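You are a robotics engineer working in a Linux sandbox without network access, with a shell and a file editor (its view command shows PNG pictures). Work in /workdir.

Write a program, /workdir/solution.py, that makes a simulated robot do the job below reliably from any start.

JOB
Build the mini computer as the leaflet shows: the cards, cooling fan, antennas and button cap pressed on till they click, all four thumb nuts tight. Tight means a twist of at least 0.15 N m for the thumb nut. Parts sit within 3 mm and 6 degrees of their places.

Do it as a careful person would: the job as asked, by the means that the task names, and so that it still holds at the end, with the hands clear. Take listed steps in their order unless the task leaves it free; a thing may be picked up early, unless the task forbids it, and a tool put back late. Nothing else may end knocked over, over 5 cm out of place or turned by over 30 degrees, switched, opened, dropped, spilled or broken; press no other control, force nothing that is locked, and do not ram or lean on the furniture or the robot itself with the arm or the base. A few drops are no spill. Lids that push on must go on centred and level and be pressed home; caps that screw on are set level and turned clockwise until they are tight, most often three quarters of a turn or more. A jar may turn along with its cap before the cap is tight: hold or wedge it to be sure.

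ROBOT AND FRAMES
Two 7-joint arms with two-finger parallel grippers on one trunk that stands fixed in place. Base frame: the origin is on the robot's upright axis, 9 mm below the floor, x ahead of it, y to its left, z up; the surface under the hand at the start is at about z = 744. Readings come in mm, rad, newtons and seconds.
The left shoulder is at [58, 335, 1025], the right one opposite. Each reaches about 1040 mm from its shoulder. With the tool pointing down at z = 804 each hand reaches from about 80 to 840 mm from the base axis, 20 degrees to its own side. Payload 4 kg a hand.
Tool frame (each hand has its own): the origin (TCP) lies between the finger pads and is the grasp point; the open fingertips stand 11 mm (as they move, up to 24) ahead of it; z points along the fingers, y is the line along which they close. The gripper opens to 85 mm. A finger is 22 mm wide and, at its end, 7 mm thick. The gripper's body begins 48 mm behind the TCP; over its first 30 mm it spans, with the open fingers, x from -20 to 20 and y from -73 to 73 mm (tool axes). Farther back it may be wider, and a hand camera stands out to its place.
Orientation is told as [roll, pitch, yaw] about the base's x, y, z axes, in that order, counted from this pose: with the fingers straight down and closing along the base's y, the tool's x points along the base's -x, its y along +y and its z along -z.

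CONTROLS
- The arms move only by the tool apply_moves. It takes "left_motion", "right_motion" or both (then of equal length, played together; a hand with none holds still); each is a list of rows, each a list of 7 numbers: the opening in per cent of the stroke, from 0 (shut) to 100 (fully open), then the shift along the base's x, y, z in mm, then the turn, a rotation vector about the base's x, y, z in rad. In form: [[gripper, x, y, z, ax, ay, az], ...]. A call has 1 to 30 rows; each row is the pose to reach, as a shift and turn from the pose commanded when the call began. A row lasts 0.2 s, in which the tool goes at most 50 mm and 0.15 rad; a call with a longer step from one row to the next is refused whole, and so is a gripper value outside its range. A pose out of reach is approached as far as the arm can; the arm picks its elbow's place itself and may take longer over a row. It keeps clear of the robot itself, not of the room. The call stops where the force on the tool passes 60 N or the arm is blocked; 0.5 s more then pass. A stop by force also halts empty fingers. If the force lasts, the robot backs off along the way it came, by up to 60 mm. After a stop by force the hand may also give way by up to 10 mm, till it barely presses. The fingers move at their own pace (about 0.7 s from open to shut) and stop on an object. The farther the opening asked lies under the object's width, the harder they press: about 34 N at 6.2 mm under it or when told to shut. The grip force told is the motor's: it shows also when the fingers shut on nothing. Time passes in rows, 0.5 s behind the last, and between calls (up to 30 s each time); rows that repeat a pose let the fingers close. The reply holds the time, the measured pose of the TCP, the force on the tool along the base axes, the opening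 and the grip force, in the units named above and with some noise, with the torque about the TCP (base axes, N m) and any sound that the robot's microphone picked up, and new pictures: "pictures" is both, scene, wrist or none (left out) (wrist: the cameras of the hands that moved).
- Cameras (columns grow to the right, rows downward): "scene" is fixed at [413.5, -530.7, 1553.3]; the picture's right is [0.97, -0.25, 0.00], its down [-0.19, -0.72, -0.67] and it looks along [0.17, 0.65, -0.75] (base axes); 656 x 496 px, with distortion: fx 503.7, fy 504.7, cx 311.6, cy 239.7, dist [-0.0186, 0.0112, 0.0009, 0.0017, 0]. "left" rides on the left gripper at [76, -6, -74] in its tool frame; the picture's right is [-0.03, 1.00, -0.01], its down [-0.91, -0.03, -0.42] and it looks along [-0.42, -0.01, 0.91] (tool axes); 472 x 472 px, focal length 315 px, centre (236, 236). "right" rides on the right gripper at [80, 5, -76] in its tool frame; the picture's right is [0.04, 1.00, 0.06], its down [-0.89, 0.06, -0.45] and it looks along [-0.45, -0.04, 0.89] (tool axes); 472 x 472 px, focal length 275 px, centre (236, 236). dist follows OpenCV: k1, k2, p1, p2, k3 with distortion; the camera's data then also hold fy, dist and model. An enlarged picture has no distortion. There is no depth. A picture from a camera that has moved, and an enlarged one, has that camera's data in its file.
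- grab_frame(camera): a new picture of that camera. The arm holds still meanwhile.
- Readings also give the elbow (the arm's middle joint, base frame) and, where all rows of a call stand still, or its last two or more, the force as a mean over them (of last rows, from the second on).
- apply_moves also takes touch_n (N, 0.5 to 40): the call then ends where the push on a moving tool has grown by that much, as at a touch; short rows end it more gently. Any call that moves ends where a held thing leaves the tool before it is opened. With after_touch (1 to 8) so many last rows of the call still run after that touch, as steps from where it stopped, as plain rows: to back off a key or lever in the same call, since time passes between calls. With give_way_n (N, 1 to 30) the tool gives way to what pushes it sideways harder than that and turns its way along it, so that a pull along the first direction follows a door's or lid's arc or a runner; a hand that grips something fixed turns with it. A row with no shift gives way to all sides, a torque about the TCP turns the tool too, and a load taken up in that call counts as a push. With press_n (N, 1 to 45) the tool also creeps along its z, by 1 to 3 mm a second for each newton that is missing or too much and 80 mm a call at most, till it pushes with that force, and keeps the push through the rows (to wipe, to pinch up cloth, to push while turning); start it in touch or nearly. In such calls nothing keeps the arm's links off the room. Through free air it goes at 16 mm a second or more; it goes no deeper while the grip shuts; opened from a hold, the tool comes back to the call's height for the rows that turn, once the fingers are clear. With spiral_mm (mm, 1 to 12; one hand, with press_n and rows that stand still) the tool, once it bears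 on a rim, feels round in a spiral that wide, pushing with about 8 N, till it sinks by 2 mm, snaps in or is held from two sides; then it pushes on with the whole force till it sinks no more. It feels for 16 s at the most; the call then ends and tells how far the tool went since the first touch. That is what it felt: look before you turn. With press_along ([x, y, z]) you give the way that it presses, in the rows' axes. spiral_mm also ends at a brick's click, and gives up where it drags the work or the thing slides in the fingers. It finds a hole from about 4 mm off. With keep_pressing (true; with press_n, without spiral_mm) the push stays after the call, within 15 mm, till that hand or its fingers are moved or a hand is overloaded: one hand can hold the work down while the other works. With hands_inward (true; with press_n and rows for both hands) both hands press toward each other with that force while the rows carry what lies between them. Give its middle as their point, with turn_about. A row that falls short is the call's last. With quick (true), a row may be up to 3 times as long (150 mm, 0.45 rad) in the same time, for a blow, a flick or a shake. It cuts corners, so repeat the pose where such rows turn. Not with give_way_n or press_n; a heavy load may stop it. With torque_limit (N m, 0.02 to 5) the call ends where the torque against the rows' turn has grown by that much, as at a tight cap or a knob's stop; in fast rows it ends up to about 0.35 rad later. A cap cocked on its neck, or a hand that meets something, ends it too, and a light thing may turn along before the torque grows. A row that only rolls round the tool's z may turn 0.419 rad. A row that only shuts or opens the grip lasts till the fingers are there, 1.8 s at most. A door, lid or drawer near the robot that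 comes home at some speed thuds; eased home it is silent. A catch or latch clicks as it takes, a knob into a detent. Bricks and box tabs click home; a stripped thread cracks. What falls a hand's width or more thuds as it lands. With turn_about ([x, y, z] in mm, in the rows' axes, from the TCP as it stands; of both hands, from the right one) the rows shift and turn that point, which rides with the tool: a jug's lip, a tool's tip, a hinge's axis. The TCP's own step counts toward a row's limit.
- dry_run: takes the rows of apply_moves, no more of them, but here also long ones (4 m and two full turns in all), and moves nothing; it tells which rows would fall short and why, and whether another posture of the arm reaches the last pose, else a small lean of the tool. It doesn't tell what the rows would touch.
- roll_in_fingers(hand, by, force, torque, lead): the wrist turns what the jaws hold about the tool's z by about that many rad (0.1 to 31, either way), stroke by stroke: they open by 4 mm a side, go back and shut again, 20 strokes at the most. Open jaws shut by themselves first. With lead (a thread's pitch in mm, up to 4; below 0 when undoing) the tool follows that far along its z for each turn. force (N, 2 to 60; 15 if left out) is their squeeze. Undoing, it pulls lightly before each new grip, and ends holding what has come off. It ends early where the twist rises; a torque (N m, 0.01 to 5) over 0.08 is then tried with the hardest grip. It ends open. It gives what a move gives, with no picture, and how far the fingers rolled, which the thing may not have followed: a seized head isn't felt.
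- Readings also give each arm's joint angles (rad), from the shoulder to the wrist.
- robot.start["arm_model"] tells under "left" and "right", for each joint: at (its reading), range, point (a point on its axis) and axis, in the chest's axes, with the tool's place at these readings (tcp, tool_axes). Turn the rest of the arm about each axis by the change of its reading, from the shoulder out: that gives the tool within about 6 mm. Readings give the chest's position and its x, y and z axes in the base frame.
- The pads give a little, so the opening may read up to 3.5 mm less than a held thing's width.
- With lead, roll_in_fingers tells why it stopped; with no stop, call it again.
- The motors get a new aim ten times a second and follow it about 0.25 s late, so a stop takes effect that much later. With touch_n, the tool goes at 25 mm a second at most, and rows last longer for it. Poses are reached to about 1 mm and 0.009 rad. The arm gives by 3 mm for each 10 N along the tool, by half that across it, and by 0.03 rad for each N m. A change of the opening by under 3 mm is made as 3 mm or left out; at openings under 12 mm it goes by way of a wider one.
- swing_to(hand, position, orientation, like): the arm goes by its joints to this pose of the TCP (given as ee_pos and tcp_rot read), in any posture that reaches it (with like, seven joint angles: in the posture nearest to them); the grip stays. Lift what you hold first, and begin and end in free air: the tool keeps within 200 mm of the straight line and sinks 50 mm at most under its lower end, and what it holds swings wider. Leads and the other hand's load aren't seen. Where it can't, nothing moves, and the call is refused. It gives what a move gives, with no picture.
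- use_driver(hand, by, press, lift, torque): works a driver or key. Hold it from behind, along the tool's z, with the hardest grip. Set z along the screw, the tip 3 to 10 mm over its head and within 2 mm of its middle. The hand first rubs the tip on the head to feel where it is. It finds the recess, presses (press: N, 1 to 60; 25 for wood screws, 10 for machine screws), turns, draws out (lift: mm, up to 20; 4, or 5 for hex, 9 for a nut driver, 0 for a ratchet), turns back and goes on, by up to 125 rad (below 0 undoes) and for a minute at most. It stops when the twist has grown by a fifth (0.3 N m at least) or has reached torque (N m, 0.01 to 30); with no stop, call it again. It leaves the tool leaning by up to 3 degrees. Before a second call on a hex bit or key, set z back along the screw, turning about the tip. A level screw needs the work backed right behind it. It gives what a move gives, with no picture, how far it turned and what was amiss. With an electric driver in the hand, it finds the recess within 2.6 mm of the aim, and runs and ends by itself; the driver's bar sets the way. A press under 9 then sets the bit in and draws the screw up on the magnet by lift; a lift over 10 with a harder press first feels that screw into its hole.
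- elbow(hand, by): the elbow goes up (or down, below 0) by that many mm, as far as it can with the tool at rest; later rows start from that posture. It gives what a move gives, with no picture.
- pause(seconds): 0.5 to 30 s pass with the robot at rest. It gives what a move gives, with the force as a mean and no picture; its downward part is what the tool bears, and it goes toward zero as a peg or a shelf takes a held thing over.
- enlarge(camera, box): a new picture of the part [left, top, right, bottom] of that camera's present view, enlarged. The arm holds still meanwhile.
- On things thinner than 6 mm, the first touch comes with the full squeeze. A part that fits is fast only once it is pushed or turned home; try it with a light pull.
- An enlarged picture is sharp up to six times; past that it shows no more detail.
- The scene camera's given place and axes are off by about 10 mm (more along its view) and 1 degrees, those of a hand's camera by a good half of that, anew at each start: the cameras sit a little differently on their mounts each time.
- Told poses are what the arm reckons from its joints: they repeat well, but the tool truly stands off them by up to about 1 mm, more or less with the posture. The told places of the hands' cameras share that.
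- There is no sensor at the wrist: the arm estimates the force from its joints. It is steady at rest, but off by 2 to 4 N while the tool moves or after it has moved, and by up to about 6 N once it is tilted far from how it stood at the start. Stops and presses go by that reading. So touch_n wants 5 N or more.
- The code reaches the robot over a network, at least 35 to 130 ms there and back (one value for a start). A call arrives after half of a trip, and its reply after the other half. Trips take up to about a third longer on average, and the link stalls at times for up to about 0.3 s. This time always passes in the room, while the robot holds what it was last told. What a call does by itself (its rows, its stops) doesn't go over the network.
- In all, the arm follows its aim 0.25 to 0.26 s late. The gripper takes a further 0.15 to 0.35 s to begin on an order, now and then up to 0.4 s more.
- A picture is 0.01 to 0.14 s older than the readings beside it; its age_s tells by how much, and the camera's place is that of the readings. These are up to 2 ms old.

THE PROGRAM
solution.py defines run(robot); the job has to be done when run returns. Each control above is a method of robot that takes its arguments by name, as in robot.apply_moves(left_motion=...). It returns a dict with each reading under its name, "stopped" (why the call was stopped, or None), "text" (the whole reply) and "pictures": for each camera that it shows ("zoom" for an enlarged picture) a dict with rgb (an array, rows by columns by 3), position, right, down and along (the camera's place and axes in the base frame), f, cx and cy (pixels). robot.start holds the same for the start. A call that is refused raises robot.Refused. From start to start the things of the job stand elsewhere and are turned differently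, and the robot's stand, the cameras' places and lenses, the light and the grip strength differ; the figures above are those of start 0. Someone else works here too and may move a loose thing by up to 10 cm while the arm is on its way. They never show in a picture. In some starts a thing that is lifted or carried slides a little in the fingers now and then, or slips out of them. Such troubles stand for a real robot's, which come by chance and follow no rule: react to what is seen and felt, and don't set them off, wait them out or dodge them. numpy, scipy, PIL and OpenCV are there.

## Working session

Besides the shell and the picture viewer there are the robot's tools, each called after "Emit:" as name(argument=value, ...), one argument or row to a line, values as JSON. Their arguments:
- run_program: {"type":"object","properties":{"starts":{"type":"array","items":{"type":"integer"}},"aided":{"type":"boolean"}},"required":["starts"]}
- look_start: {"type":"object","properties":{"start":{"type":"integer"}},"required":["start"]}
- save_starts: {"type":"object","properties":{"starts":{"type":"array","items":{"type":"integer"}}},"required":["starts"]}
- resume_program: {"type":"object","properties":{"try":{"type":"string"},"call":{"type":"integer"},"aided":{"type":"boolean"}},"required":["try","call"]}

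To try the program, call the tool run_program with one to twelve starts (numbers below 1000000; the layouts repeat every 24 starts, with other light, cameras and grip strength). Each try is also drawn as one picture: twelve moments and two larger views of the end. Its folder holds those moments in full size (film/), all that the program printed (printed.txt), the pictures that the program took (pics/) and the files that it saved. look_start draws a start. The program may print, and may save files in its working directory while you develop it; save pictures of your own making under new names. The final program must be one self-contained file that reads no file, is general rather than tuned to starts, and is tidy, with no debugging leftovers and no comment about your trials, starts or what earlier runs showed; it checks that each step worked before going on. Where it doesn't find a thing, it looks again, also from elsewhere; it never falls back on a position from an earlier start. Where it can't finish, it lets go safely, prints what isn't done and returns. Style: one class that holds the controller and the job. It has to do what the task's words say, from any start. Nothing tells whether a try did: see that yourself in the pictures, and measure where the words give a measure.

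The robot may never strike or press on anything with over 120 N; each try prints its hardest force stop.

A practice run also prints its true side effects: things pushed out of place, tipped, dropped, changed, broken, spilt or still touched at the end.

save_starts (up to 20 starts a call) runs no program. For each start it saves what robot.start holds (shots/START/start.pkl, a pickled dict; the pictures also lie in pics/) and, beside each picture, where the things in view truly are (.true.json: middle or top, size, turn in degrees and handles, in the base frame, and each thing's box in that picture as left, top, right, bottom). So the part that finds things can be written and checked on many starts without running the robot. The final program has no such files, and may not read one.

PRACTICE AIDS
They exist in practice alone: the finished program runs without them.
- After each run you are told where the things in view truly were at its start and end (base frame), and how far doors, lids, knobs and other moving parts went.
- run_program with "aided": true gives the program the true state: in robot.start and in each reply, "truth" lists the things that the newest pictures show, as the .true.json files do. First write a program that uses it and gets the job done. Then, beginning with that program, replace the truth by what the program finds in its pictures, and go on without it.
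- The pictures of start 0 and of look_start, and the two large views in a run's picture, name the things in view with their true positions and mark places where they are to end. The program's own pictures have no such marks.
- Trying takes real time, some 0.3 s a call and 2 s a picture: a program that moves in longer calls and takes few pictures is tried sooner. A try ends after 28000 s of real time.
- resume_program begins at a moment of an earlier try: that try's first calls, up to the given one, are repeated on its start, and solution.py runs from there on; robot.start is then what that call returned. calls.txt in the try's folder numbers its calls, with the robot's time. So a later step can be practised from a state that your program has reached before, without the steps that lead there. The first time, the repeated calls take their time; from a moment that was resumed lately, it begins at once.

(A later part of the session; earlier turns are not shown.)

```bash
cd /workdir && cat src/e_control.py
```

```text
# ---------------------------------------------------------------- the controller and the job

class ComputerBuilder:
    """Holds the robot, what is known of the table, and the steps of the leaflet.

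    A step that goes wrong raises RuntimeError; the job then tidies up and tries that step again."""

    def __init__(self, robot):
        self.robot = robot
        self.reading = robot.start
        self.arm = {hand: arm_model(robot.start, hand) for hand in HANDS}
        self.shoulder, self.mount, self.focal = {}, {}, {}
        for hand in HANDS:
            picture = robot.start["pictures"][hand]
            self.shoulder[hand] = self.arm[hand].points[1]
            self.mount[hand] = inv(self.tool(hand)) @ self.told_place(picture)
            self.focal[hand] = picture["f"]
        self.side = robot.start["pictures"]["left"]["rgb"].shape[0]
        self.correction = {hand: np.eye(4) for hand in HANDS}  # from the told camera frame to the true one
        self.opening = {hand: WIDE_OPEN for hand in HANDS}
        self.held = {hand: None for hand in HANDS}
        self.helping = None  # the hand that stays by the work while the other one moves
        self.things = []  # all that stands in the room, without what the hands hold
        self.rest = {"left": tool_pose((400, 330, 1040), PI), "right": tool_pose((350, -560, 1040), PI - 0.5)}
        self.table = None
        self.table_z, self.scale = 736.0, 0.97
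        self.lost = []  # parts that aren't where they were last seen
        self.clicks = 0

    # ------------------------------------------------------------ moving

    def call(self, control, **arguments):
        try:
            reply = getattr(self.robot, control)(**arguments)
        except self.robot.Refused as refusal:
            raise RuntimeError(f"{control} was refused: {refusal}") from refusal
        if "left_ee_pos" in reply:
            self.reading = reply
        self.clicks += any(line.startswith("heard") and "snap" in line for line in reply["text"].split("\n"))
        self.trace(control, arguments, reply)  #DEV
        return reply

    def tool(self, hand):
        axes = Rotation.from_euler("xyz", self.reading[hand + "_tcp_rot"]).as_matrix()
        return frame(self.reading[hand + "_ee_pos"], axes @ FINGERS_DOWN)

    def width(self, hand):
        return self.reading[hand + "_grip_width"]

    def way(self, hand, goals, pace):
        """Poses that lead from the tool through the goals, turning the way round that the wrist allows."""
        here, poses = self.tool(hand), []
        yaw, lean = yaw_and_lean(here)
        about = posture(self.shoulder[hand], here).azimuth + PI - HANDS[hand] * self.reading[hand + "_joint angles"][6]
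        yaw = about + wrap(yaw - about)
        for goal in goals:
            goal_yaw, goal_lean = yaw_and_lean(goal)
            stand = posture(self.shoulder[hand], goal)
            about = yaw if norm(goal - here) < 60 and abs(wrap(goal_yaw - yaw)) < 0.3 else stand.azimuth + PI - stand.roll
            goal_yaw = about + wrap(goal_yaw - about)
            count = int(np.ceil(max(norm(goal[:3, 3] - here[:3, 3]) / pace, 0.5,
                                    np.hypot(goal_yaw - yaw, 1.3 * norm(goal_lean - lean)) / min(0.13, pace / 200))))
            for t in np.arange(1, count + 1) / count:
                pose = tool_pose(here[:3, 3] + t * (goal - here)[:3, 3], yaw + t * (goal_yaw - yaw),
                                 lean + t * (goal_lean - lean))
                poses.append(pulled_in(self.shoulder[hand], pose, STRETCH + 3))
            here, yaw, lean = goal, goal_yaw, goal_lean
        return poses

    def follow(self, hand, poses, **options):
        """Runs through the poses.  Returns why the robot stopped early, or None."""
        origin = self.tool(hand)
        for first in range(0, len(poses), 24):
            rows = [[float(np.clip(self.opening[hand] / WIDE_OPEN * 100, 0, 100)),
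                     *(pose - origin)[:3, 3].tolist(), *turn_of(pose @ inv(origin)).tolist()]
                    for pose in poses[first:first + 24]]
            stopped = self.call("apply_moves", **{hand + "_motion": rows}, **options)["stopped"]
            if stopped:
                return stopped
            origin = poses[first + len(rows) - 1]
        return None

    def move(self, hand, *goals, pace=45.0):
        stopped = self.follow(hand, self.way(hand, [goal for goal in goals for _ in range(2)] + [goals[-1]] * 2, pace))
        if stopped:
            raise RuntimeError(stopped)

    def feel(self, hand, goal, pace=2.0, along=-Z):
        """Goes to a pose on the line that leads to it along a direction; tells whether the tool met something."""
        length = (goal - self.tool(hand))[:3, 3] @ along
        line = [moved(goal, -rest * along) for rest in np.linspace(length, 0, 2 + int(abs(length) / pace))]
        return bool(self.follow(hand, self.way(hand, line[:1], 8)[:-1] + line, touch_n=7))

    def grip(self, hand, opening):
        if abs(opening - self.opening[hand]) > 0.5:
            self.opening[hand] = opening
            self.follow(hand, [self.tool(hand)] * 2)

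    def carried(self, hand, tool):
        """What the hand holds, as it lies when the tool is at that pose."""
        return posed(self.held[hand], tool @ self.held[hand].in_hand)

    def balls(self, hand):
        load = part_balls(self.carried(hand, np.eye(4))) if self.held[hand] else np.empty((0, 4))
        return np.r_[hand_balls(self.width(hand)), load]

    def arm_balls(self, hand, tool, balls):
        """Balls that ride on the tool, and more that fill the forearm, in the base frame."""
        arm = posture(self.shoulder[hand], tool)
        return np.r_[placed_balls(tool, balls), np.linspace((*arm.wrist, 50), (*arm.elbow, 50), 6)]

    def room(self, hand, tool, balls, without=None):
        """The gap between balls that ride on the tool and the table, the things on it and the other hand."""
        balls, other, things = placed_balls(tool, balls), OTHER[hand], self.beside(without)
        gap = (balls[:, 2] - balls[:, 3]).min() - self.table_z
        if self.helping == other:
            gap = min(gap, gap_between(balls, self.arm_balls(other, self.tool(other), self.balls(other))))
        else:
            things.append(thing("parked hand", frame(self.rest[other][:3, 3]), 1.0))
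        return min(gap, clearance(balls, things))

    def reaches(self, hand, tool, swing=1.1):
        arm = posture(self.shoulder[hand], tool)
        return (330 < arm.stretch < STRETCH + 0.1 and 0.25 < arm.bend < 1.96 and abs(arm.roll) < 2.4 and arm.swing < swing
                and norm((arm.wrist - self.shoulder[hand])[:2]) > 190)

    def park(self, hand):
        if self.table and norm((self.tool(hand) - self.rest[hand])[:3, 3]) > 30:
            self.glide(hand, self.rest[hand])

    def travel(self, hand, goal):
        """Goes to a pose, once the other hand is out of the way."""
        if self.helping != OTHER[hand]:
            self.park(OTHER[hand])
        self.glide(hand, goal)

    def arm_can(self, hand, poses):
        """Whether the arm follows the poses within its limits, with its wrist bent and its elbow off the walls."""
        arm = self.arm[hand]
        angles, elbows = rehearse(arm, np.array(self.reading[hand + "_joint angles"]), poses)
        margins = np.c_[arm.limits - 0.03 - abs(angles), angles[:, 5] - 0.1, 2.4 - abs(angles[:, 4]),
                        [(clearance(np.array([(*elbow, 90)]), self.all("walls"))) / 300 for elbow in elbows]]
        if not (margins > np.minimum(margins[0], 0) - 0.01).all(): self.log("arm can't", margins.min(0))  #DEV
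        return (margins > np.minimum(margins[0], 0) - 0.01).all()

    def route(self, hand, goal):
        """The corners of the lowest way to a pose that is clear, or None."""
        here, shoulder, balls = self.tool(hand), self.shoulder[hand], self.balls(hand)
        ends = [(pose[:2, 3], self.room(hand, pose, balls) - 1) for pose in (here, goal)]
        best = (-np.inf, None)
        for height, by_hub in ((0, 0), (130, 0), (190, 0), (270, 0), (190, 1), (300, 1)):
            up, over = (pulled_in(shoulder, moved(pose, max(0, self.table_z + height - pose[2, 3]) * Z))
                        for pose in (here, goal))
            goals = [up, *[tool_pose((520, 170 * HANDS[hand], self.table_z + height), PI)] * by_hub, over, goal]
            goals = [pose for pose, last in zip(goals, [here, *goals]) if norm(pose - last) > 0.01] or [goal]
            poses = self.way(hand, goals, 16)
            gaps = np.array([self.room(hand, pose, balls) for pose in poses])
            wanted = np.array([min(25, *(gap + norm(pose[:2, 3] - end) / 4 for end, gap in ends)) for pose in poses])
            if (gaps >= np.minimum(wanted, 3)).all() and min(gaps - wanted) > best[0] + 1 and self.arm_can(hand, poses):
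                best = (min(gaps - wanted), goals)
            if best[0] >= 0:
                break
        if best[0] < -8: self.log("tight way", best[0])  #DEV
        return best[1]

    def glide(self, hand, goal):
        corners = self.route(hand, goal)
        if not corners:
            self.call("elbow", hand=hand, by=150)
            corners = self.route(hand, goal)
        if not corners:
            raise RuntimeError("there is no clear way for the hand")
        self.move(hand, *corners, pace=24 if self.held[hand] else 45)
        if norm(self.reading[hand + "_elbow"] - posture(self.shoulder[hand], self.tool(hand)).elbow) > 90:
            self.call("elbow", hand=hand, by=150)
        if norm((self.tool(hand) - goal)[:3, 3]) > 4 or norm(turn_of(self.tool(hand) @ inv(goal))) > 0.04:
            self.log("short of goal", (self.tool(hand) - goal)[:3, 3], turn_of(self.tool(hand) @ inv(goal)))  #DEV
            self.move(hand, goal)

    # ------------------------------------------------------------ taking pictures

    @staticmethod
    def told_place(picture):
        axes = np.column_stack([picture["right"], picture["down"], picture["along"]])
        return frame(picture["position"], Rotation.from_matrix(axes).as_matrix())

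    def picture(self, hand, point=None, half=0.0):
        """A picture from a hand's camera; with a point, enlarged to show `half` mm on each side of it."""
        box = None
        if point is not None:
            local = at(inv(self.tool(hand) @ self.mount[hand] @ self.correction[hand]), point)
            span = int(max(self.side / 12, half * self.focal[hand] / max(local[2], 1)))
            if span < 0.48 * self.side:
                centre = np.clip(self.side / 2 + self.focal[hand] * local[:2] / local[2], span, self.side - span)
                box = [int(c) + s for s in (-span, span) for c in centre]
        picture = (self.call("enlarge", camera=hand, box=box)["pictures"]["zoom"] if box
                   else self.call("grab_frame", camera=hand)["pictures"][hand])
        told, tool = self.told_place(picture), self.tool(hand)
        view = Record(hand=hand, rgb=np.ascontiguousarray(picture["rgb"], np.uint8), f=picture["f"],
                      centre=np.array([picture["cx"], picture["cy"]]), told=told, pose=told @ self.correction[hand],
                      tool=tool, blockers=[fingers(tool, self.width(hand))], cache={})
        if self.helping == OTHER[hand]:
            view.blockers.append(fingers(self.tool(self.helping), self.width(self.helping)))
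        self.keep(view)  #DEV
        return view

    def imagined(self, hand, tool):
        """The picture's geometry if the tool were at that pose."""
        return Record(rgb=np.empty((self.side, self.side, 0)), f=self.focal[hand], centre=np.full(2, self.side / 2),
                      pose=tool @ self.mount[hand] @ self.correction[hand], blockers=[fingers(tool, self.width(hand))])

    def aimed(self, hand, point, eye, yaw):
        """The tool pose at which the camera looks at a point from the eye, or from as near to it as the arm gets."""
        camera, shoulder = self.mount[hand] @ self.correction[hand], self.shoulder[hand]
        level = tool_pose(eye, heading(point - shoulder) + PI + yaw)
        sight = level[:3, :3] @ camera[:3, :3] @ unit(np.array([0, -0.15, 1]))
        for _ in range(12):
            axis = np.cross(sight, unit(point - eye))
            tool = moved(level, twist=unit(axis) * np.arctan2(norm(axis), sight @ unit(point - eye)))
            tool[:3, 3] = eye - tool[:3, :3] @ camera[:3, 3]
            tool = pulled_in(shoulder, tool, 690)
            eye = at(tool, camera[:3, 3])
        return tool
```

```bash
cd /workdir && cat src/f_survey.py
```

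```text
    # ------------------------------------------------------------ finding the things

    def picture_from(self, hand, eye, point, height=430):
        self.travel(hand, self.aimed(hand, np.r_[point[:2], self.table_z], np.r_[eye[:2], self.table_z + height], 0))
        return self.picture(hand)

    def overview(self):
        """Pictures of the whole table from high up.  The wall's side comes last, once the wall has been found."""
        self.move("left", self.rest["left"])
        views = [self.picture_from("right", eye, point) for eye, point in (
            ((490, -130), (470, -90)), ((690, -110), (790, -80)), ((690, -380), (770, -430)), ((500, -420), (480, -470)))]
        self.move("right", self.rest["right"])
        views += [self.picture_from("left", eye, point) for eye, point in (
            ((490, 130), (470, 110)), ((690, 120), (790, 110)))]
        self.find_room(views)
        for x, ahead in ((690, 90), (500, -20)):
            y = min(spot(self.table, (0, 600, 0))[1] - 210, 500)
            views.append(self.picture_from("left", (x, y), (x + ahead, y + 40)))
        y = np.clip(spot(self.table, (-300, 600, 0))[1] - 170, 330, 560)
        self.rest["left"] = tool_pose((470 - 0.21 * y, y, 1040), PI + (y - 330) / 460)
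        return views

    def find_room(self, views):
        """The table, the walls at its back and left, and the leaflet's stand."""
        table = thing("table", frame((640, 0, self.table_z)), 1.0)
        self.table = search(views, table, 440, 20, 0.6, axes=np.diag([0.35, 1, 1]))
        leaflet = thing("leaflet", self.table.pose @ frame((200, 0, 0), turn(-PI / 3 * Y)), 1.0)
        self.things += [thing("walls", self.table.pose, 1.0), search(views, leaflet, 400, 16, 0.3)]

    def calibrate(self, views):
        """Finds the three plates and looks at them from all round, to learn the cameras' errors and the table's height."""
        plates = []
        for kind in ("main board", "top plate", "base plate"):
            plates += self.find(kind, views, self.table)[:1]
            self.things.append(plates[-1])
        for hand, side in HANDS.items():
            point = min((plate.pose[:3, 3] for plate in plates), key=lambda p: norm(p[:2] - (500, 200 * side)))
            for number, yaw in enumerate((-1.9, -1.9, -0.7, -0.7, 0.7, 0.7, 1.9, 1.9)):
                for angle in PI * number + 0.9 * (number // 2) + np.array([0, 0.7, -0.7, 1.4, -1.4]):
                    eye = point + turn(angle * Z) @ (150, 0, 220 + 90 * (number % 3 == 0))
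                    tool = self.aimed(hand, point, eye, yaw)
                    if tool[2, 3] > self.table_z + 125 and self.is_lookout(hand, tool):
                        self.travel(hand, tool)
                        views.append(self.picture(hand, point, 110))
                        break
        share = adjust(views, plates, self.correction)
        self.table_z, self.scale = plates[0].pose[2, 3], plates[0].scale
        self.log("calibration", share, adjust.info, len(views), [(c[:3, 3], 1000 * turn_of(c)) for c in self.correction.values()], self.table_z, self.scale * 100)  #DEV

    def take_stock(self, views):
        for kind, count in STOCK.items():
            missing = count - len(self.all(kind))
            if missing:
                area = self.all("tray")[0] if kind in ON_TRAY else self.table
                self.things += self.find(kind, views, area, missing)[:missing]

    def is_lookout(self, hand, tool):
        return self.reaches(hand, tool) and self.room(hand, tool, self.balls(hand)) > 30 and self.route(hand, tool)

    def ground(self, point):
        """The height of what a thing at that point would stand on: the tray, or else the table."""
        trays = [tray for tray in self.all("tray") if distances(tray, [(*point[:2], self.table_z + 4)]) < 0]
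        return spot(trays[0], trays[0].shape.high)[2] if trays else self.table_z

    def all(self, kind):
        return [other for other in self.things if other.kind == kind]

    def standing(self, kind, point, yaw=0.0):
        z = self.ground(point) if kind != "tray" else self.table_z
        z += (z - self.table_z) * (kind == "processor")  # on the tray it has a stand as high as the tray is thick
        return thing(kind, frame((*point[:2], z), turn(yaw * Z)), self.scale)

    def find(self, kind, views, area, wanted=1):
        """Standing things of a kind within an area that aren't known yet, the likeliest first."""
        size = radius(thing(kind, None, self.scale))
        step = float(np.clip(norm(SHAPES[kind].high[:2]) / 11, 2.5, 10))
        tile, swing = 24 * step, PI / FOLDS[kind] if kind in FOLDS else 0.0
        peaks = []
        for x, y in product(*(spread(half + 15, 1.7 * tile) for half in area.shape.high[:2])):
            peaks += matches(views, self.standing(kind, spot(area, (x, y, 0))), tile, step, swing, count=3)
        found = []
        for peak in sorted(peaks, key=lambda peak: -peak.score)[:40]:
            if len(found) < 2 * wanted + 2 and peak.score > 0.15 and self.is_free(peak, found):
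                part = self.standing(kind, peak.pose[:3, 3], heading(peak.pose[:3, 0]))
                part = search(views, part, 2.5 * step, step / 2, min(swing, 2 * step / size), self.things)
                part = fit(views, part, (3, 3, 0, 0, 0, 0.05 * (swing > 0)), 3, self.things)
                found.append(part)
        self.log(kind, [(p.pose[:2, 3].round().tolist(), round(p.score, 2), round(p.quality, 2)) for p in found])  #DEV
        return sorted(found, key=lambda part: -part.score * part.quality)

    def find_fallen(self, kind, views, area):
        """Things of a kind that aren't known yet, on whatever face and on whatever they lie, the likeliest first."""
        model = thing(kind, np.eye(4), self.scale)
        step, peaks = float(np.clip(radius(model) / 9, 3, 10)), []
        tilts = (0,) if kind in PLATES else (0, PI) if kind == "processor" else (0, PI / 2)
        for x, y, tilt in product(*(spread(half, 30 * step) for half in area.shape.high[:2]), tilts):
            part = posed(model, frame(axes=turn(tilt * Y)))
            centre = (*spot(area, (x, y, 0))[:2], self.table_z + 8 + np.ptp(corners(part)[:, 2]) / 2)
            part.pose = moved(part.pose, centre - middle(part))
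            swing = PI if tilt == PI / 2 else PI / FOLDS.get(kind, np.inf)
            for view in views:
                if in_picture(view, project(view, middle(part))[0], -30):
                    rest = [other for other in views if other is not view]
                    peaks += [at_best_depth([view, *rest], peak, np.arange(-12, 85, step))
                              for peak in matches([view], part, 16 * step, step, swing, count=4) if peak.score > 0.15]
        found = []
        for peak in sorted(peaks, key=lambda peak: -peak.score):
            if len(found) < 10 and self.has_room(peak, 8) and not any(apart(peak, p.peak) < 2 * step for p in found):
                found.append(fit_freely(views, peak, step, 0.5 * (kind not in PLATES)))
                found[-1].peak = peak
        found = sorted((part for part in found if self.has_room(part, 3.5)), key=lambda part: -part.score * part.quality)
        self.log(kind, [(middle(p).round().tolist(), round(np.degrees(np.arccos(p.pose[2, 2]))), round(p.score, 2), round(p.quality, 2)) for p in found[:4]])  #DEV
        return found

    def has_room(self, part, overlap):
        """Whether a part could lie at its pose: on something, and no deeper in anything than a fit may err."""
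        balls = part_balls(part)
        gap = min(clearance(balls, self.things), balls[:, 2].min() - self.table_z)
        return abs(gap) < overlap and clearance(np.array([(*middle(part), 0)]), self.things) > 0

    def on_table(self, points, margin):
        return (abs(at(inv(self.table.pose), points)[..., :2]) < self.table.shape.high[:2] - margin).all()

    def is_free(self, part, more=(), skipped=None):
        """Whether the part's place is on the table and not taken by something else."""
        foot = part.pose[:3, 3]
        column = np.array([(*foot[:2], self.table_z + z, 0) for z in (1, 10, 20)])
        others = [other for other in [*self.beside(skipped), *more] if other.kind != "tray"]
        return self.on_table(foot, 10) and clearance(column, others) > 5

    def beside(self, part):
        return [other for other in self.things if other is not part]

    def lose(self, part):
        self.things = self.beside(part)
        self.lost.append(part)

    def look_round(self, point):
        """Pictures of the table round a point, from up to three sides."""
        hand, views = min(HANDS, key=lambda hand: norm(point - self.shoulder[hand])), []
        point = np.r_[point[:2], self.table_z]
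        self.grip(hand, WIDE_OPEN)
        for angle in heading(point - self.shoulder[hand]) + PI + np.array([0, 1.5, -1.5, 0.7, -0.7]):
            tool = self.aimed(hand, point, point + turn(angle * Z) @ (110, 0, 340), 0)
            if len(views) < 3 and self.is_lookout(hand, tool):
                self.travel(hand, tool)
                views.append(self.picture(hand))
        return views

    def find_lost(self):
        """Looks for the parts that have been moved or have slipped from the fingers."""
        for part in list(self.lost):
            views = self.look_round(part.pose[:3, 3])
            found = self.find(part.kind, views, thing("surroundings", frame(part.pose[:3, 3]), 1.0))
            if not found or found[0].score * found[0].quality < 0.2:
                raise RuntimeError(f"the {part.kind} can't be found")
            self.things.append(found[0])
            self.lost = [other for other in self.lost if other is not part]

    def survey(self):
        views = self.overview()
        for view in views:
            view.blockers, view.cache = view.blockers + self.all("leaflet"), {}
        self.calibrate(list(views))
        self.take_stock(views)
```

```bash
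cd /workdir && cat src/g_handle.py
```

```text
    # ------------------------------------------------------------ planning holds

    def effort(self, hand, tool, opening, part):
        """How awkward it is to have the open fingers round the part at that pose; infinite if it can't be done."""
        shoulder, approach = self.shoulder[hand], max(30, *(14 + s.entry * (s.kind == part.kind) for s in LEAFLET))
        if not self.reaches(hand, tool) or posture(shoulder, moved(tool, approach * Z)).stretch > STRETCH:
            return np.inf
        balls = hand_balls(opening)
        if self.room(hand, tool, balls, part) < -0.3:
            return np.inf
        gap = self.room(hand, moved(tool, 6 * Z), balls, part)
        arm = posture(shoulder, tool)
        return 0.03 * max(0, 7 - gap) ** 2 + 0.01 * arm.roll ** 4 + 0.3 * arm.swing ** 2 + (arm.stretch / 800) ** 12

    def effort_at(self, goal, grasp, part):
        return self.effort(grasp.hand, moved(goal @ inv(grasp.in_hand), 1.5 * Z), grasp.width + RELEASE, part)

    def grasps(self, part, tilts):
        """The ways to take a part, each with what it costs."""
        for tilt, hand, (rank, hold), flip in product(tilts, HANDS, enumerate(HOLDS[part.kind]), (0, PI)):
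            tool, width = hold_pose(part, hold, flip, tilt), hold[3] * part.scale
            cost = self.effort(hand, tool, width + SLACK, part) + 3 * tilt ** 2 + 0.3 * rank * (FOLDS.get(part.kind) == 1)
            if cost < np.inf and clearance(placed_balls(tool, hand_balls(width + 6)), [part]) > 0.3:
                yield Record(part=part, hand=hand, in_hand=inv(tool) @ part.pose, width=width, cost=cost)

    def plan(self, part, goals, tilts=(0, 0.15, 0.3, 0.45, 0.6)):
        """The easiest way to carry a part to one of the goals without taking a new hold, or None."""
        best = Record(cost=np.inf)
        for tilt in tilts:
            if 3 * tilt ** 2 > best.cost:
                break
            grasps = sorted(self.grasps(part, {tilt, -tilt}), key=lambda grasp: grasp.cost)
            if part.kind not in FOLDS:
                grasps = {grasp.hand: grasp for grasp in reversed(grasps)}.values()
            for grasp, goal in product(grasps, goals):
                if grasp.cost < best.cost:
                    cost = grasp.cost + self.effort_at(goal, grasp, part)
                    if cost < best.cost:
                        best = Record(**{**vars(grasp), "cost": cost, "goal": goal})
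        return best if best.cost < np.inf else None

    def free_spots(self, part, near, gap):
        """Poses in which the part could stand on the bare table with a gap round it, place by place from a point on."""
        balls, yaw = part_balls(posed(part, np.eye(4))), heading(part.pose[:3, 0])
        for shift in sorted(product(steps(300, 20), repeat=2), key=norm):
            poses = [frame((*(near[:2] + shift), self.table_z), turn((yaw + angle) * Z))
                     for angle in sorted(steps(PI, PI / 12)[1:], key=abs)]
            if self.is_free(posed(part, poses[0]), skipped=part):
                yield [pose for pose in poses if self.on_table(at(pose, balls[:, :3]), 15)
                       and clearance(placed_balls(pose, balls), self.beside(part), gap) >= gap]

    def plan_nearer(self, part):
        """A way to carry a part to where both hands can take it well."""
        tilts = np.arange(0, 1.3, 0.15)
        if part.kind not in CARDS and any(self.grasps(part, [*tilts, *-tilts])):
            for poses in filter(None, self.free_spots(part, np.array([560, 0.3 * part.pose[1, 3]]), 22)):
                plan = self.plan(part, poses, tilts)
                if plan and norm((plan.goal - part.pose)[:3, 3]) > 30:
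                    return plan
        raise RuntimeError(f"neither hand can take the {part.kind}")

    # ------------------------------------------------------------ handling parts

    def rise(self, hand, by, pace=12):
        self.move(hand, pulled_in(self.shoulder[hand], moved(self.tool(hand), max(by, 0) * Z)), pace=pace)

    def look_before(self, grasp):
        """Stops short of a part, with it in the middle of the picture, and measures where it lies."""
        part, hand = grasp.part, grasp.hand
        tool = part.pose @ inv(grasp.in_hand) @ frame((-15, 0, -60))
        tool = pulled_in(self.shoulder[hand], moved(tool, max(0, max(top(part), self.table_z + 50) + 30 - tool[2, 3]) * Z))
        for _ in range(8):
            if self.room(hand, tool, hand_balls(WIDE_OPEN)) < 12:
                tool = pulled_in(self.shoulder[hand], moved(tool, 12 * Z))
        self.travel(hand, tool)
        self.grip(hand, grasp.width + SLACK)
        view, others = self.picture(hand, middle(part), radius(part) + 25), self.beside(part)
        swing = 0.08 * (part.kind in FOLDS)
        seen = fit([view], search([view], part, 6, 1.5, swing, others), (3, 3, 0, 0, 0, swing), 2, others)
        self.log("look", part.kind, (seen.pose - part.pose)[:3, 3], turn_of(seen.pose @ inv(part.pose))[2] * 57.3, seen.score, seen.quality)  #DEV
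        return seen

    def take(self, grasp):
        part, hand, seen = grasp.part, grasp.hand, self.look_before(grasp)
        if seen.score * seen.quality < 0.2:
            self.lose(part)
            raise RuntimeError(f"the {part.kind} isn't where it was")
        part.pose = seen.pose
        self.reach_round(hand, part.pose @ inv(grasp.in_hand), part)
        self.grip(hand, 0)
        self.log("gripped", self.width(hand), grasp.width, self.reading[hand + "_finger_force"], (self.tool(hand) @ grasp.in_hand - part.pose)[:3, 3])  #DEV
        if not is_width(self.width(hand), grasp.width):
            self.grip(hand, max(self.width(hand), grasp.width) + SLACK)
            raise RuntimeError(f"the fingers missed the {part.kind}")
        missed = (inv(self.tool(hand)) @ part.pose - grasp.in_hand)[:3, 3] * (1, 0, 1)
        part.hand, part.in_hand, part.width = hand, frame(missed) @ grasp.in_hand, grasp.width
        self.held[hand], self.things = part, self.beside(part)
        self.rise(hand, 25, 7)
        self.check_hold(hand)

    def reach_round(self, hand, tool, part):
        """Lowers the open fingers round a part."""
        self.travel(hand, pulled_in(self.shoulder[hand], moved(tool, (top(part) + 36 - tool[2, 3]) * Z)))
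        if self.feel(hand, moved(tool, 6 * Z), 5) or self.feel(hand, tool) and (self.tool(hand) - tool)[2, 3] > 1.5:
            raise RuntimeError(f"the fingers met something beside the {part.kind}")

    def check_hold(self, hand):
        """Measures how the part lies in the fingers, in which it may have slid."""
        part = self.carried(hand, self.tool(hand))
        view = self.picture(hand, middle(part), radius(part) + 18)
        if not is_width(self.width(hand), part.width):
            raise RuntimeError(f"the {part.kind} has slipped out")
        if part.kind == "base plate":
            return
        axes = view.tool[:3, [2, 0, 1]].T
        seen = fit([view], part, (0.1, 1.5, 0.5, .01, .01, .02), 2, axes=axes)
        slid = fit([view], search([view], part, 12, 1.5, 0.3, axes=axes), (2, 2, 0.5, .02, .02, .05), 2, axes=axes)
        self.log("hold", part.kind, *[x for s in (seen, slid) for x in (axes @ (middle(s) - middle(part)), axes @ turn_of(s.pose @ inv(part.pose)) * 57.3, s.quality)], "w", self.width(hand))  #DEV
        if apart(slid, part) > 2.5 and slid.quality > seen.quality + 0.03:
            seen = slid
            self.log("SLID", apart(slid, part))  #DEV
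        if seen.quality > 0.45:
            self.held[hand].in_hand = inv(view.tool) @ seen.pose

    def release(self, hand):
        """Opens the fingers until they press on nothing.  Returns what they held."""
        part = self.held[hand]
        for wider in (0, 5, 10):
            self.grip(hand, max(part.width, self.width(hand) - 1) + RELEASE if not wider else self.opening[hand] + 5)
            if self.reading[hand + "_finger_force"] < 1.5:
                break
        self.held[hand] = None
        return part

    def let_go(self, hand, pose):
        """Lets go of a part that now stands at the pose, and lifts the fingers clear of it."""
        part = self.release(hand)
        part.pose = pose
        self.things.append(part)
        self.rise(hand, max(top(part) + 40, self.table_z + 125) - self.tool(hand)[2, 3], 20)

    def set_down(self, hand, goal):
        """Stands what the hand holds on the table."""
        self.travel(hand, moved(goal @ inv(self.held[hand].in_hand), 25 * Z))
        self.check_hold(hand)
        self.feel(hand, moved(goal @ inv(self.held[hand].in_hand), -1.5 * Z), 3)
        self.let_go(hand, goal)
```

```bash
cd /workdir && cat src/h_job.py src/y_dev.py src/z_run.py
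```

```text
    # ------------------------------------------------------------ the steps of the leaflet

    def built(self, *kinds):
        """The part of the computer so far that is of the first of these kinds."""
        return next(part for kind in kinds for part in self.all(kind) if part.seat)

    def seats(self, step, on=None):
        on = on or self.built(step.on)
        poses = likenesses(on.kind, on.pose) if step is LEAFLET[0] else [on.pose]
        return [seat for pose in poses
                for seat in likenesses(step.kind, pose @ frame(step.place * self.scale, turn(step.yaw * Z)))]

    def best_seat(self, hand, step):
        """The seat that suits the hold.  If none does, the part is set down to be taken anew."""
        part, seats = self.held[hand], self.seats(step)
        now = self.carried(hand, self.tool(hand)).pose
        costs = [self.effort_at(seat, part, part) + 0.05 * norm(turn_of(seat @ inv(now))) for seat in seats]
        if min(costs) == np.inf:
            raise RuntimeError(f"the {part.kind} lies badly in the fingers")
        return seats[np.argmin(costs)]

    def lookout(self, hand, seat, mark):
        """A pose near the seat from which the camera sees the mark well, past what the hand holds."""
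        part, balls, others = self.held[hand], self.balls(hand), [o for o in self.things if o.pose is not mark.pose]
        over = moved(seat @ inv(part.in_hand), (self.table_z + 100 - seat[2, 3]) * Z)
        best = (np.inf, pulled_in(self.shoulder[hand], moved(over, 80 * Z)))
        for up, k in product((0, 70), range(9)):
            shift = up * Z + turn(k * PI / 4 * Z) @ X * (20 + radius(part)) * (k < 8)
            tool = pulled_in(self.shoulder[hand], moved(over, shift))
            cost = doubt(self.imagined(hand, tool), mark, [*others, self.carried(hand, tool)], corners(posed(part, seat)))
            cost *= 1 + norm(shift) / 300
            if cost < best[0] and self.reaches(hand, tool) and self.room(hand, tool, balls) > 10:
                best = (cost, tool)
        self.log("lookout", best[0], (best[1] - over)[:3, 3])  #DEV
        return best[1]

    def locate_work(self, hand):
        """Measures where the computer stands, by its topmost plate."""
        plate = self.built("top plate", "main board", "base plate")
        view = self.picture(hand)
        view.blockers += [self.carried(hand, view.tool)] if self.held[hand] else []
        for reach, step, swing in ((0, 1.5, 0), (12, 3, 0.1), (120, 8, 0.7)):
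            found = search([view], plate, reach, step, swing, self.beside(plate))
            others = [posed(o, found.pose @ inv(plate.pose) @ o.pose) if o.seat else o for o in self.beside(plate)]
            seen = fit([view], found, (3, 3, 0, 0, 0, .03), 2.5, others)
            self.log("work", plate.kind, (seen.pose - plate.pose)[:2, 3], turn_of(seen.pose @ inv(plate.pose))[2] * 57.3, seen.score, seen.quality, len(seen.edge.found))  #DEV
            if seen.quality > 0.7:
                change = seen.pose @ inv(plate.pose)
                for part in self.things:
                    part.pose = change @ part.pose if part.seat else part.pose
                return
        raise RuntimeError("the computer can't be made out")

    def sight_seat(self, hand, step):
        """Measures the seat, and the hold, from close by."""
        on = self.built(step.on)
        kind = "posts" if step.on == "base plate" and step is not LEAFLET[0] else on.kind
        seat = self.best_seat(hand, step)
        self.travel(hand, self.lookout(hand, seat, thing(kind, on.pose, on.scale)))
        self.locate_work(hand)
        if kind in ("posts", "heat sink"):
            view = self.picture(hand, seat[:3, 3] + step.entry * Z, radius(self.held[hand]) + 15)
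            others = [*self.beside(on), self.carried(hand, view.tool)]
            swing = 0.01 * (step.kind in FOLDS)
            seen = fit([view], thing(kind, on.pose, on.scale), (1, 1, 0, 0, 0, swing), 1.8, others)
            self.log("mark", kind, (seen.pose - on.pose)[:2, 3], turn_of(seen.pose @ inv(on.pose))[2] * 57.3, seen.quality, len(seen.edge.found))  #DEV
            if seen.quality > 0.5:
                on.pose = seen.pose
        self.check_hold(hand)
        return self.best_seat(hand, step)

    def press(self, hand, force, **options):
        self.follow(hand, [self.tool(hand)] * 6, press_n=force, press_along=[0, 0, -1], **options)

    def press_till_click(self, hand, clicks):
        for force in (20, 33, 45):
            if self.clicks == clicks:
                self.press(hand, force)
        return self.clicks > clicks

    def insert(self, hand, step):
        """Lowers the part in the hand onto its seat and lets go of it there."""
        part, seat, clicks = self.held[hand], self.sight_seat(hand, step), self.clicks
        tool, entry = seat @ inv(part.in_hand), step.entry * self.scale
        self.travel(hand, moved(tool, (entry + 12) * Z))
        if not self.feel(hand, moved(tool, (entry + 4) * Z), 3):
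            self.feel(hand, moved(tool, -2 * Z), 2 + entry / 50)
        self.log("touch", (self.tool(hand) - tool)[:3, 3], self.reading[hand + "_force"])  #DEV
        if (self.tool(hand) - tool)[2, 3] > min(entry - 1, 3) and self.clicks == clicks:
            self.press(hand, 10, spiral_mm=2.5)
            self.log("spiral", (self.tool(hand) - tool)[:3, 3], self.reading[hand + "_force"])  #DEV
            if (self.tool(hand) - tool)[2, 3] > max(entry - 10, min(entry - 1, 3.5)) and self.clicks == clicks:
                raise RuntimeError(f"the {part.kind} doesn't go into its seat")
        if step.fixing == "click":
            part.clicked = self.press_till_click(hand, clicks)
            self.log("pressed", part.clicked, (self.tool(hand) - tool)[:3, 3], self.reading[hand + "_force"])  #DEV
        part.seat = step
        self.let_go(hand, seat)
        if step.fixing == "settle":
            self.settle(hand, part)
        self.check_seat(hand, part)

    def fingertips_on(self, hand, point, axes):
        """Sets the shut fingers on a point from above."""
        self.grip(hand, 0)
        tool = touching(point, axes)
        self.travel(hand, moved(tool, 14 * Z))
        if not self.feel(hand, moved(tool, -6 * Z)):
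            raise RuntimeError("the fingertips found nothing to press on")
        return tool

    def settle(self, hand, part):
        """Rubs a part about lightly, so that it sinks into its socket if it lies on the rim."""
        part.pose = moved(part.pose, -part.seat.short * self.scale * Z)
        tool = self.fingertips_on(hand, spot(part, part.shape.high * Z), self.tool(hand)[:3, :3])
        self.log("settle", (self.tool(hand) - tool)[:3, 3], self.reading[hand + "_force"])  #DEV
        here = moved(self.tool(hand), -1.2 * Z)
        circle = [moved(here, turn(k * PI / 4 * Z) @ X * 1.8) for k in range(10)]
        self.follow(hand, [here, *circle, here, here])
        self.log("settled", (self.tool(hand) - tool)[:3, 3], self.reading[hand + "_force"])  #DEV
        self.rise(hand, 70, 20)


    def check_seat(self, hand, part):
        view = self.picture(hand, middle(part), radius(part) + 15)
        seen = fit([view], part, (1, 1, 3, .01, .01, .02), 3, self.beside(part))
        self.log("seated", (seen.pose - part.pose)[:3, 3], turn_of(seen.pose @ inv(part.pose)) * 57.3, seen.quality)  #DEV

    def bracings(self, nut):
        """Ways for one hand to turn a nut while the other holds the top plate down, each with the gap between them."""
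        plate, shut = self.built("top plate"), hand_balls(0)
        sweep = np.array([(0, 0, -z, r) for z, r in ((0, 35), (50, 75), (95, 108), (150, 98), (210, 50), (260, 50))])
        grasps = {grasp.hand: grasp for grasp in sorted(self.grasps(nut, (0,)), key=lambda grasp: -grasp.cost)}
        for grasp, point, tilt, side, yaw in product(grasps.values(), spot(plate, BRACING_POINTS), (0.45, 0.8),
                                                     (0, 0.7, 1.4), (-1.5, 0, 1.5)):
            hand = OTHER[grasp.hand]
            away = heading(self.shoulder[hand] - point) - HANDS[hand] * side
            tool = touching(point, tool_pose(point, away + yaw, turn(away * Z) @ Y * tilt)[:3, :3])
            if self.reaches(hand, moved(tool, 20 * Z), 1.3) and self.room(hand, moved(tool, 10 * Z), shut) > 8:
                turning = self.arm_balls(grasp.hand, nut.pose @ inv(grasp.in_hand), sweep)
                yield Record(grasp=grasp, point=point, axes=tool[:3, :3],
                             gap=min(gap_between(self.arm_balls(hand, tool, shut), turning), 70) - 10 * tilt - 4 * side)

    def tighten(self, nut):
        """Turns a nut down its post until it is tight, while the other hand keeps the computer from turning along."""
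        bracing = max(self.bracings(nut), key=lambda bracing: bracing.gap, default=None)
        if not bracing or bracing.gap < 0:
            raise RuntimeError("there is no room for both hands at the thumb nut")
        grasp, hand = bracing.grasp, bracing.grasp.hand
        self.log("brace", hand, bracing.gap, bracing.point, yaw_and_lean(frame(axes=bracing.axes)))  #DEV
        self.fingertips_on(OTHER[hand], bracing.point, bracing.axes)
        self.press(OTHER[hand], 14, keep_pressing=True)
        self.helping = OTHER[hand]
        seen = self.look_before(grasp)
        self.reach_round(hand, moved(seen.pose @ inv(grasp.in_hand), -1 * Z), nut)
        for _ in range(4):
            reply = self.call("roll_in_fingers", hand=hand, by=20.0, lead=1.0, torque=TIGHT)
            self.log("rolled", (self.tool(hand) @ grasp.in_hand - seen.pose)[:3, 3], self.reading[OTHER[hand] + "_force"], [k for k in reply if not k.startswith(("left", "right", "chest"))] if not _ else "")  #DEV
            if reply["stopped"]:
                break
        nut.pose = moved(nut.pose, -7 * self.scale * Z)
        self.rise(hand, 60)
        self.locate_work(hand)
        self.check_seat(hand, nut)
        self.park(hand)
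        self.helping = None
        self.rise(OTHER[hand], 50)

    def is_workable(self, base):
        """Whether a hand can stand upright over each post of the base plate, with room to turn there."""
        points = spot(base, [(*post, 160) for post in POSTS])
        sweep = np.array([(*point + up * Z, 112) for point in points for up in (20, 90)])
        return clearance(sweep, self.all("leaflet") + self.all("walls")) > 0 and all(
            any(self.reaches(hand, tool_pose(point, PI)) for hand in HANDS) for point in points)

    def place_base(self):
        """The leaflet's first step: the base plate, drawn nearer if its posts are out of reach."""
        self.find_lost()
        hand = self.holder()
        base = self.held[hand] if hand else self.all("base plate")[0]
        if hand or not self.is_workable(base):
            goals = (pose for poses in self.free_spots(base, base.pose[:3, 3], 12) for pose in poses
                     if self.is_workable(posed(base, moved(pose, 5 * X))))
            plan = next(filter(None, (self.plan(base, [goal]) for goal in goals)), None)
            if not plan:
                raise RuntimeError("there is no room for the base plate within reach")
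            self.log("base move", (plan.goal - base.pose)[:3, 3], turn_of(plan.goal @ inv(base.pose)), plan.hand, plan.cost)  #DEV
            if not hand:
                self.take(plan)
            self.set_down(hand or plan.hand, plan.goal)
        base.seat = True

    def holder(self):
        return next((hand for hand in HANDS if self.held[hand]), None)

    def fetch(self, step):
        """Picks up a part for the step, after bringing it nearer if no hand can carry it straight to its seat."""
        self.find_lost()
        parts = [part for part in self.all(step.kind) if not part.seat]
        for _ in range(3):
            plans = [plan for plan in (self.plan(part, self.seats(step)) for part in parts) if plan]
            plan = min(plans, key=lambda plan: plan.cost) if plans else self.plan_nearer(parts[0])
            self.log("plan", plan.hand, len(plans), plan.cost, plan.part.pose[:3, 3], plan.goal[:3, 3], yaw_and_lean(plan.part.pose @ inv(plan.in_hand)), yaw_and_lean(plan.goal @ inv(plan.in_hand)))  #DEV
            self.take(plan)
            if plans:
                return plan.hand
            self.set_down(plan.hand, plan.goal)
        raise RuntimeError(f"no hand gets the {step.kind} to its seat")

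    def carry_out(self, step):
        if not any(part.seat is step for part in self.things):
            self.insert(self.holder() or self.fetch(step), step)
        part = next(part for part in self.things if part.seat is step)
        if step.fixing == "thread":
            self.snapshot("tighten")  #DEV
            self.tighten(part)

    def recover(self):
        """Lifts the hands into free air and notes what has slipped out of them."""
        for hand in sorted(HANDS, key=lambda hand: hand == self.helping):
            part = self.held[hand]
            if part and not is_width(self.width(hand), part.width):
                self.lose(self.carried(hand, self.tool(hand)))
                self.held[hand] = None
                self.picture(hand)  #DEV
            if self.tool(hand)[2, 3] < self.table_z + 160:
                self.rise(hand, self.table_z + 170 - self.tool(hand)[2, 3])
            if self.helping == OTHER[hand]:
                self.park(hand)
        self.helping = None

    def insist(self, action, *arguments):
        """Does something, and again after tidying up if it goes wrong."""
        for tries_left in reversed(range(5)):
            try:
                return action(*arguments)
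            except RuntimeError as trouble:
                self.log("TROUBLE", trouble)  #DEV
                self.recover()
                if not tries_left:
                    raise

    def build(self):
        to_do = list(LEAFLET)
        to_do = to_do[getattr(self, "done", 0):getattr(self, "last", 99)]  #DEV
        try:
            if not self.things:  #DEV
              self.survey()
            if not self.all("base plate")[0].seat:  #DEV
              self.snapshot("base")  #DEV
              self.insist(self.place_base)
            while to_do:
                self.done = [s is to_do[0] for s in LEAFLET].index(True); self.snapshot(to_do[0].kind)  #DEV
                self.insist(self.carry_out, to_do[0])
                to_do.pop(0)
            print("The computer is built.")
        except RuntimeError as trouble:
            print(f"Stopped: {trouble}.  Not done: {', '.join(step.kind for step in to_do)}.")
        self.withdraw()

    def withdraw(self):
        for hand in HANDS:
            try:
                self.glide(hand, self.rest[hand])
            except RuntimeError as trouble:
                print(f"The {hand} hand stays where it is: {trouble}.")
    def trace(self, control, arguments, reply):  #DEV
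        self.calls = getattr(self, "calls", 0) + 1  #DEV
        self.truth = reply.get("truth")  #DEV
        extra = [l for l in reply["text"].split("\n") if not l.startswith(("t:", "left_", "right_", "chest", "taken", "left joints", "right joints")) and "times; it" not in l]  #DEV
        hand = "left" if "left_motion" in arguments or arguments.get("hand") == "left" or arguments.get("camera") == "left" else "right"  #DEV
        if control == "pause": hand = getattr(self, "last_hand", hand)  #DEV
        self.last_hand = hand  #DEV
        r = self.reading  #DEV
        with open("trace.txt", "a") as f:  #DEV
            print(self.calls, control, hand, {k: (len(v) if "motion" in k else v) for k, v in arguments.items()}, "t", r["t"], r[hand + "_ee_pos"], r[hand + "_tcp_rot"], "F", r[hand + "_force"], "T", r[hand + "_torque"], "w", r[hand + "_grip_width"], r[hand + "_finger_force"], "q", r[hand + "_joint angles"], r[hand + "_elbow"], extra or "", file=f)  #DEV
        if extra and control != "elbow": self.log(control, " | ".join(extra).replace("the force on the tool changed by as much as was asked", "TOUCH").replace("; the commanded pose now lies on the row's line, as far along as the tool got", ""))  #DEV
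    def log(self, *words):  #DEV
        with open("log.txt", "a") as f, np.printoptions(precision=2, suppress=True, linewidth=200):  #DEV
            print(f"[{getattr(self, 'calls', 0)} v{getattr(self, 'nview', 0) - 1}]", *(round(float(w), 2) if isinstance(w, (float, np.floating)) else str(w).replace("np.float64", "").replace("array", "") for w in words), file=f)  #DEV
    def keep(self, view):  #DEV
        import pickle  #DEV
        view.number = getattr(self, "nview", 0); self.nview = view.number + 1  #DEV
        with open("views.pkl", "ab") as f:  #DEV
            pickle.dump({**vars(view), "cache": {}, "rgb": cv2.imencode(".png", view.rgb)[1], "call": self.calls, "truth": getattr(self, "truth", None), "held": [(t.kind, t.in_hand, t.scale) for t in [self.held[view.hand]] if t], "width": self.width(view.hand), "things": [(t.kind, t.pose, t.scale) for t in self.things]}, f)  #DEV
    def snapshot(self, name):  #DEV
        import pickle  #DEV
        d = {k: v for k, v in vars(self).items() if k not in ("robot", "reading")}  #DEV
        for t in [*self.things, self.table]: vars(t).pop("edge", None)  #DEV
        pickle.dump(d, open(f"state_{self.calls:04d}.pkl", "wb")); self.log("=====", name)  #DEV
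    def restore(self, text):  #DEV
        import pickle, base64, zlib  #DEV
        vars(self).update(pickle.loads(zlib.decompress(base64.b64decode(text)))); self.nview = 0  #DEV


def run(robot):
    ComputerBuilder(robot).build()
```

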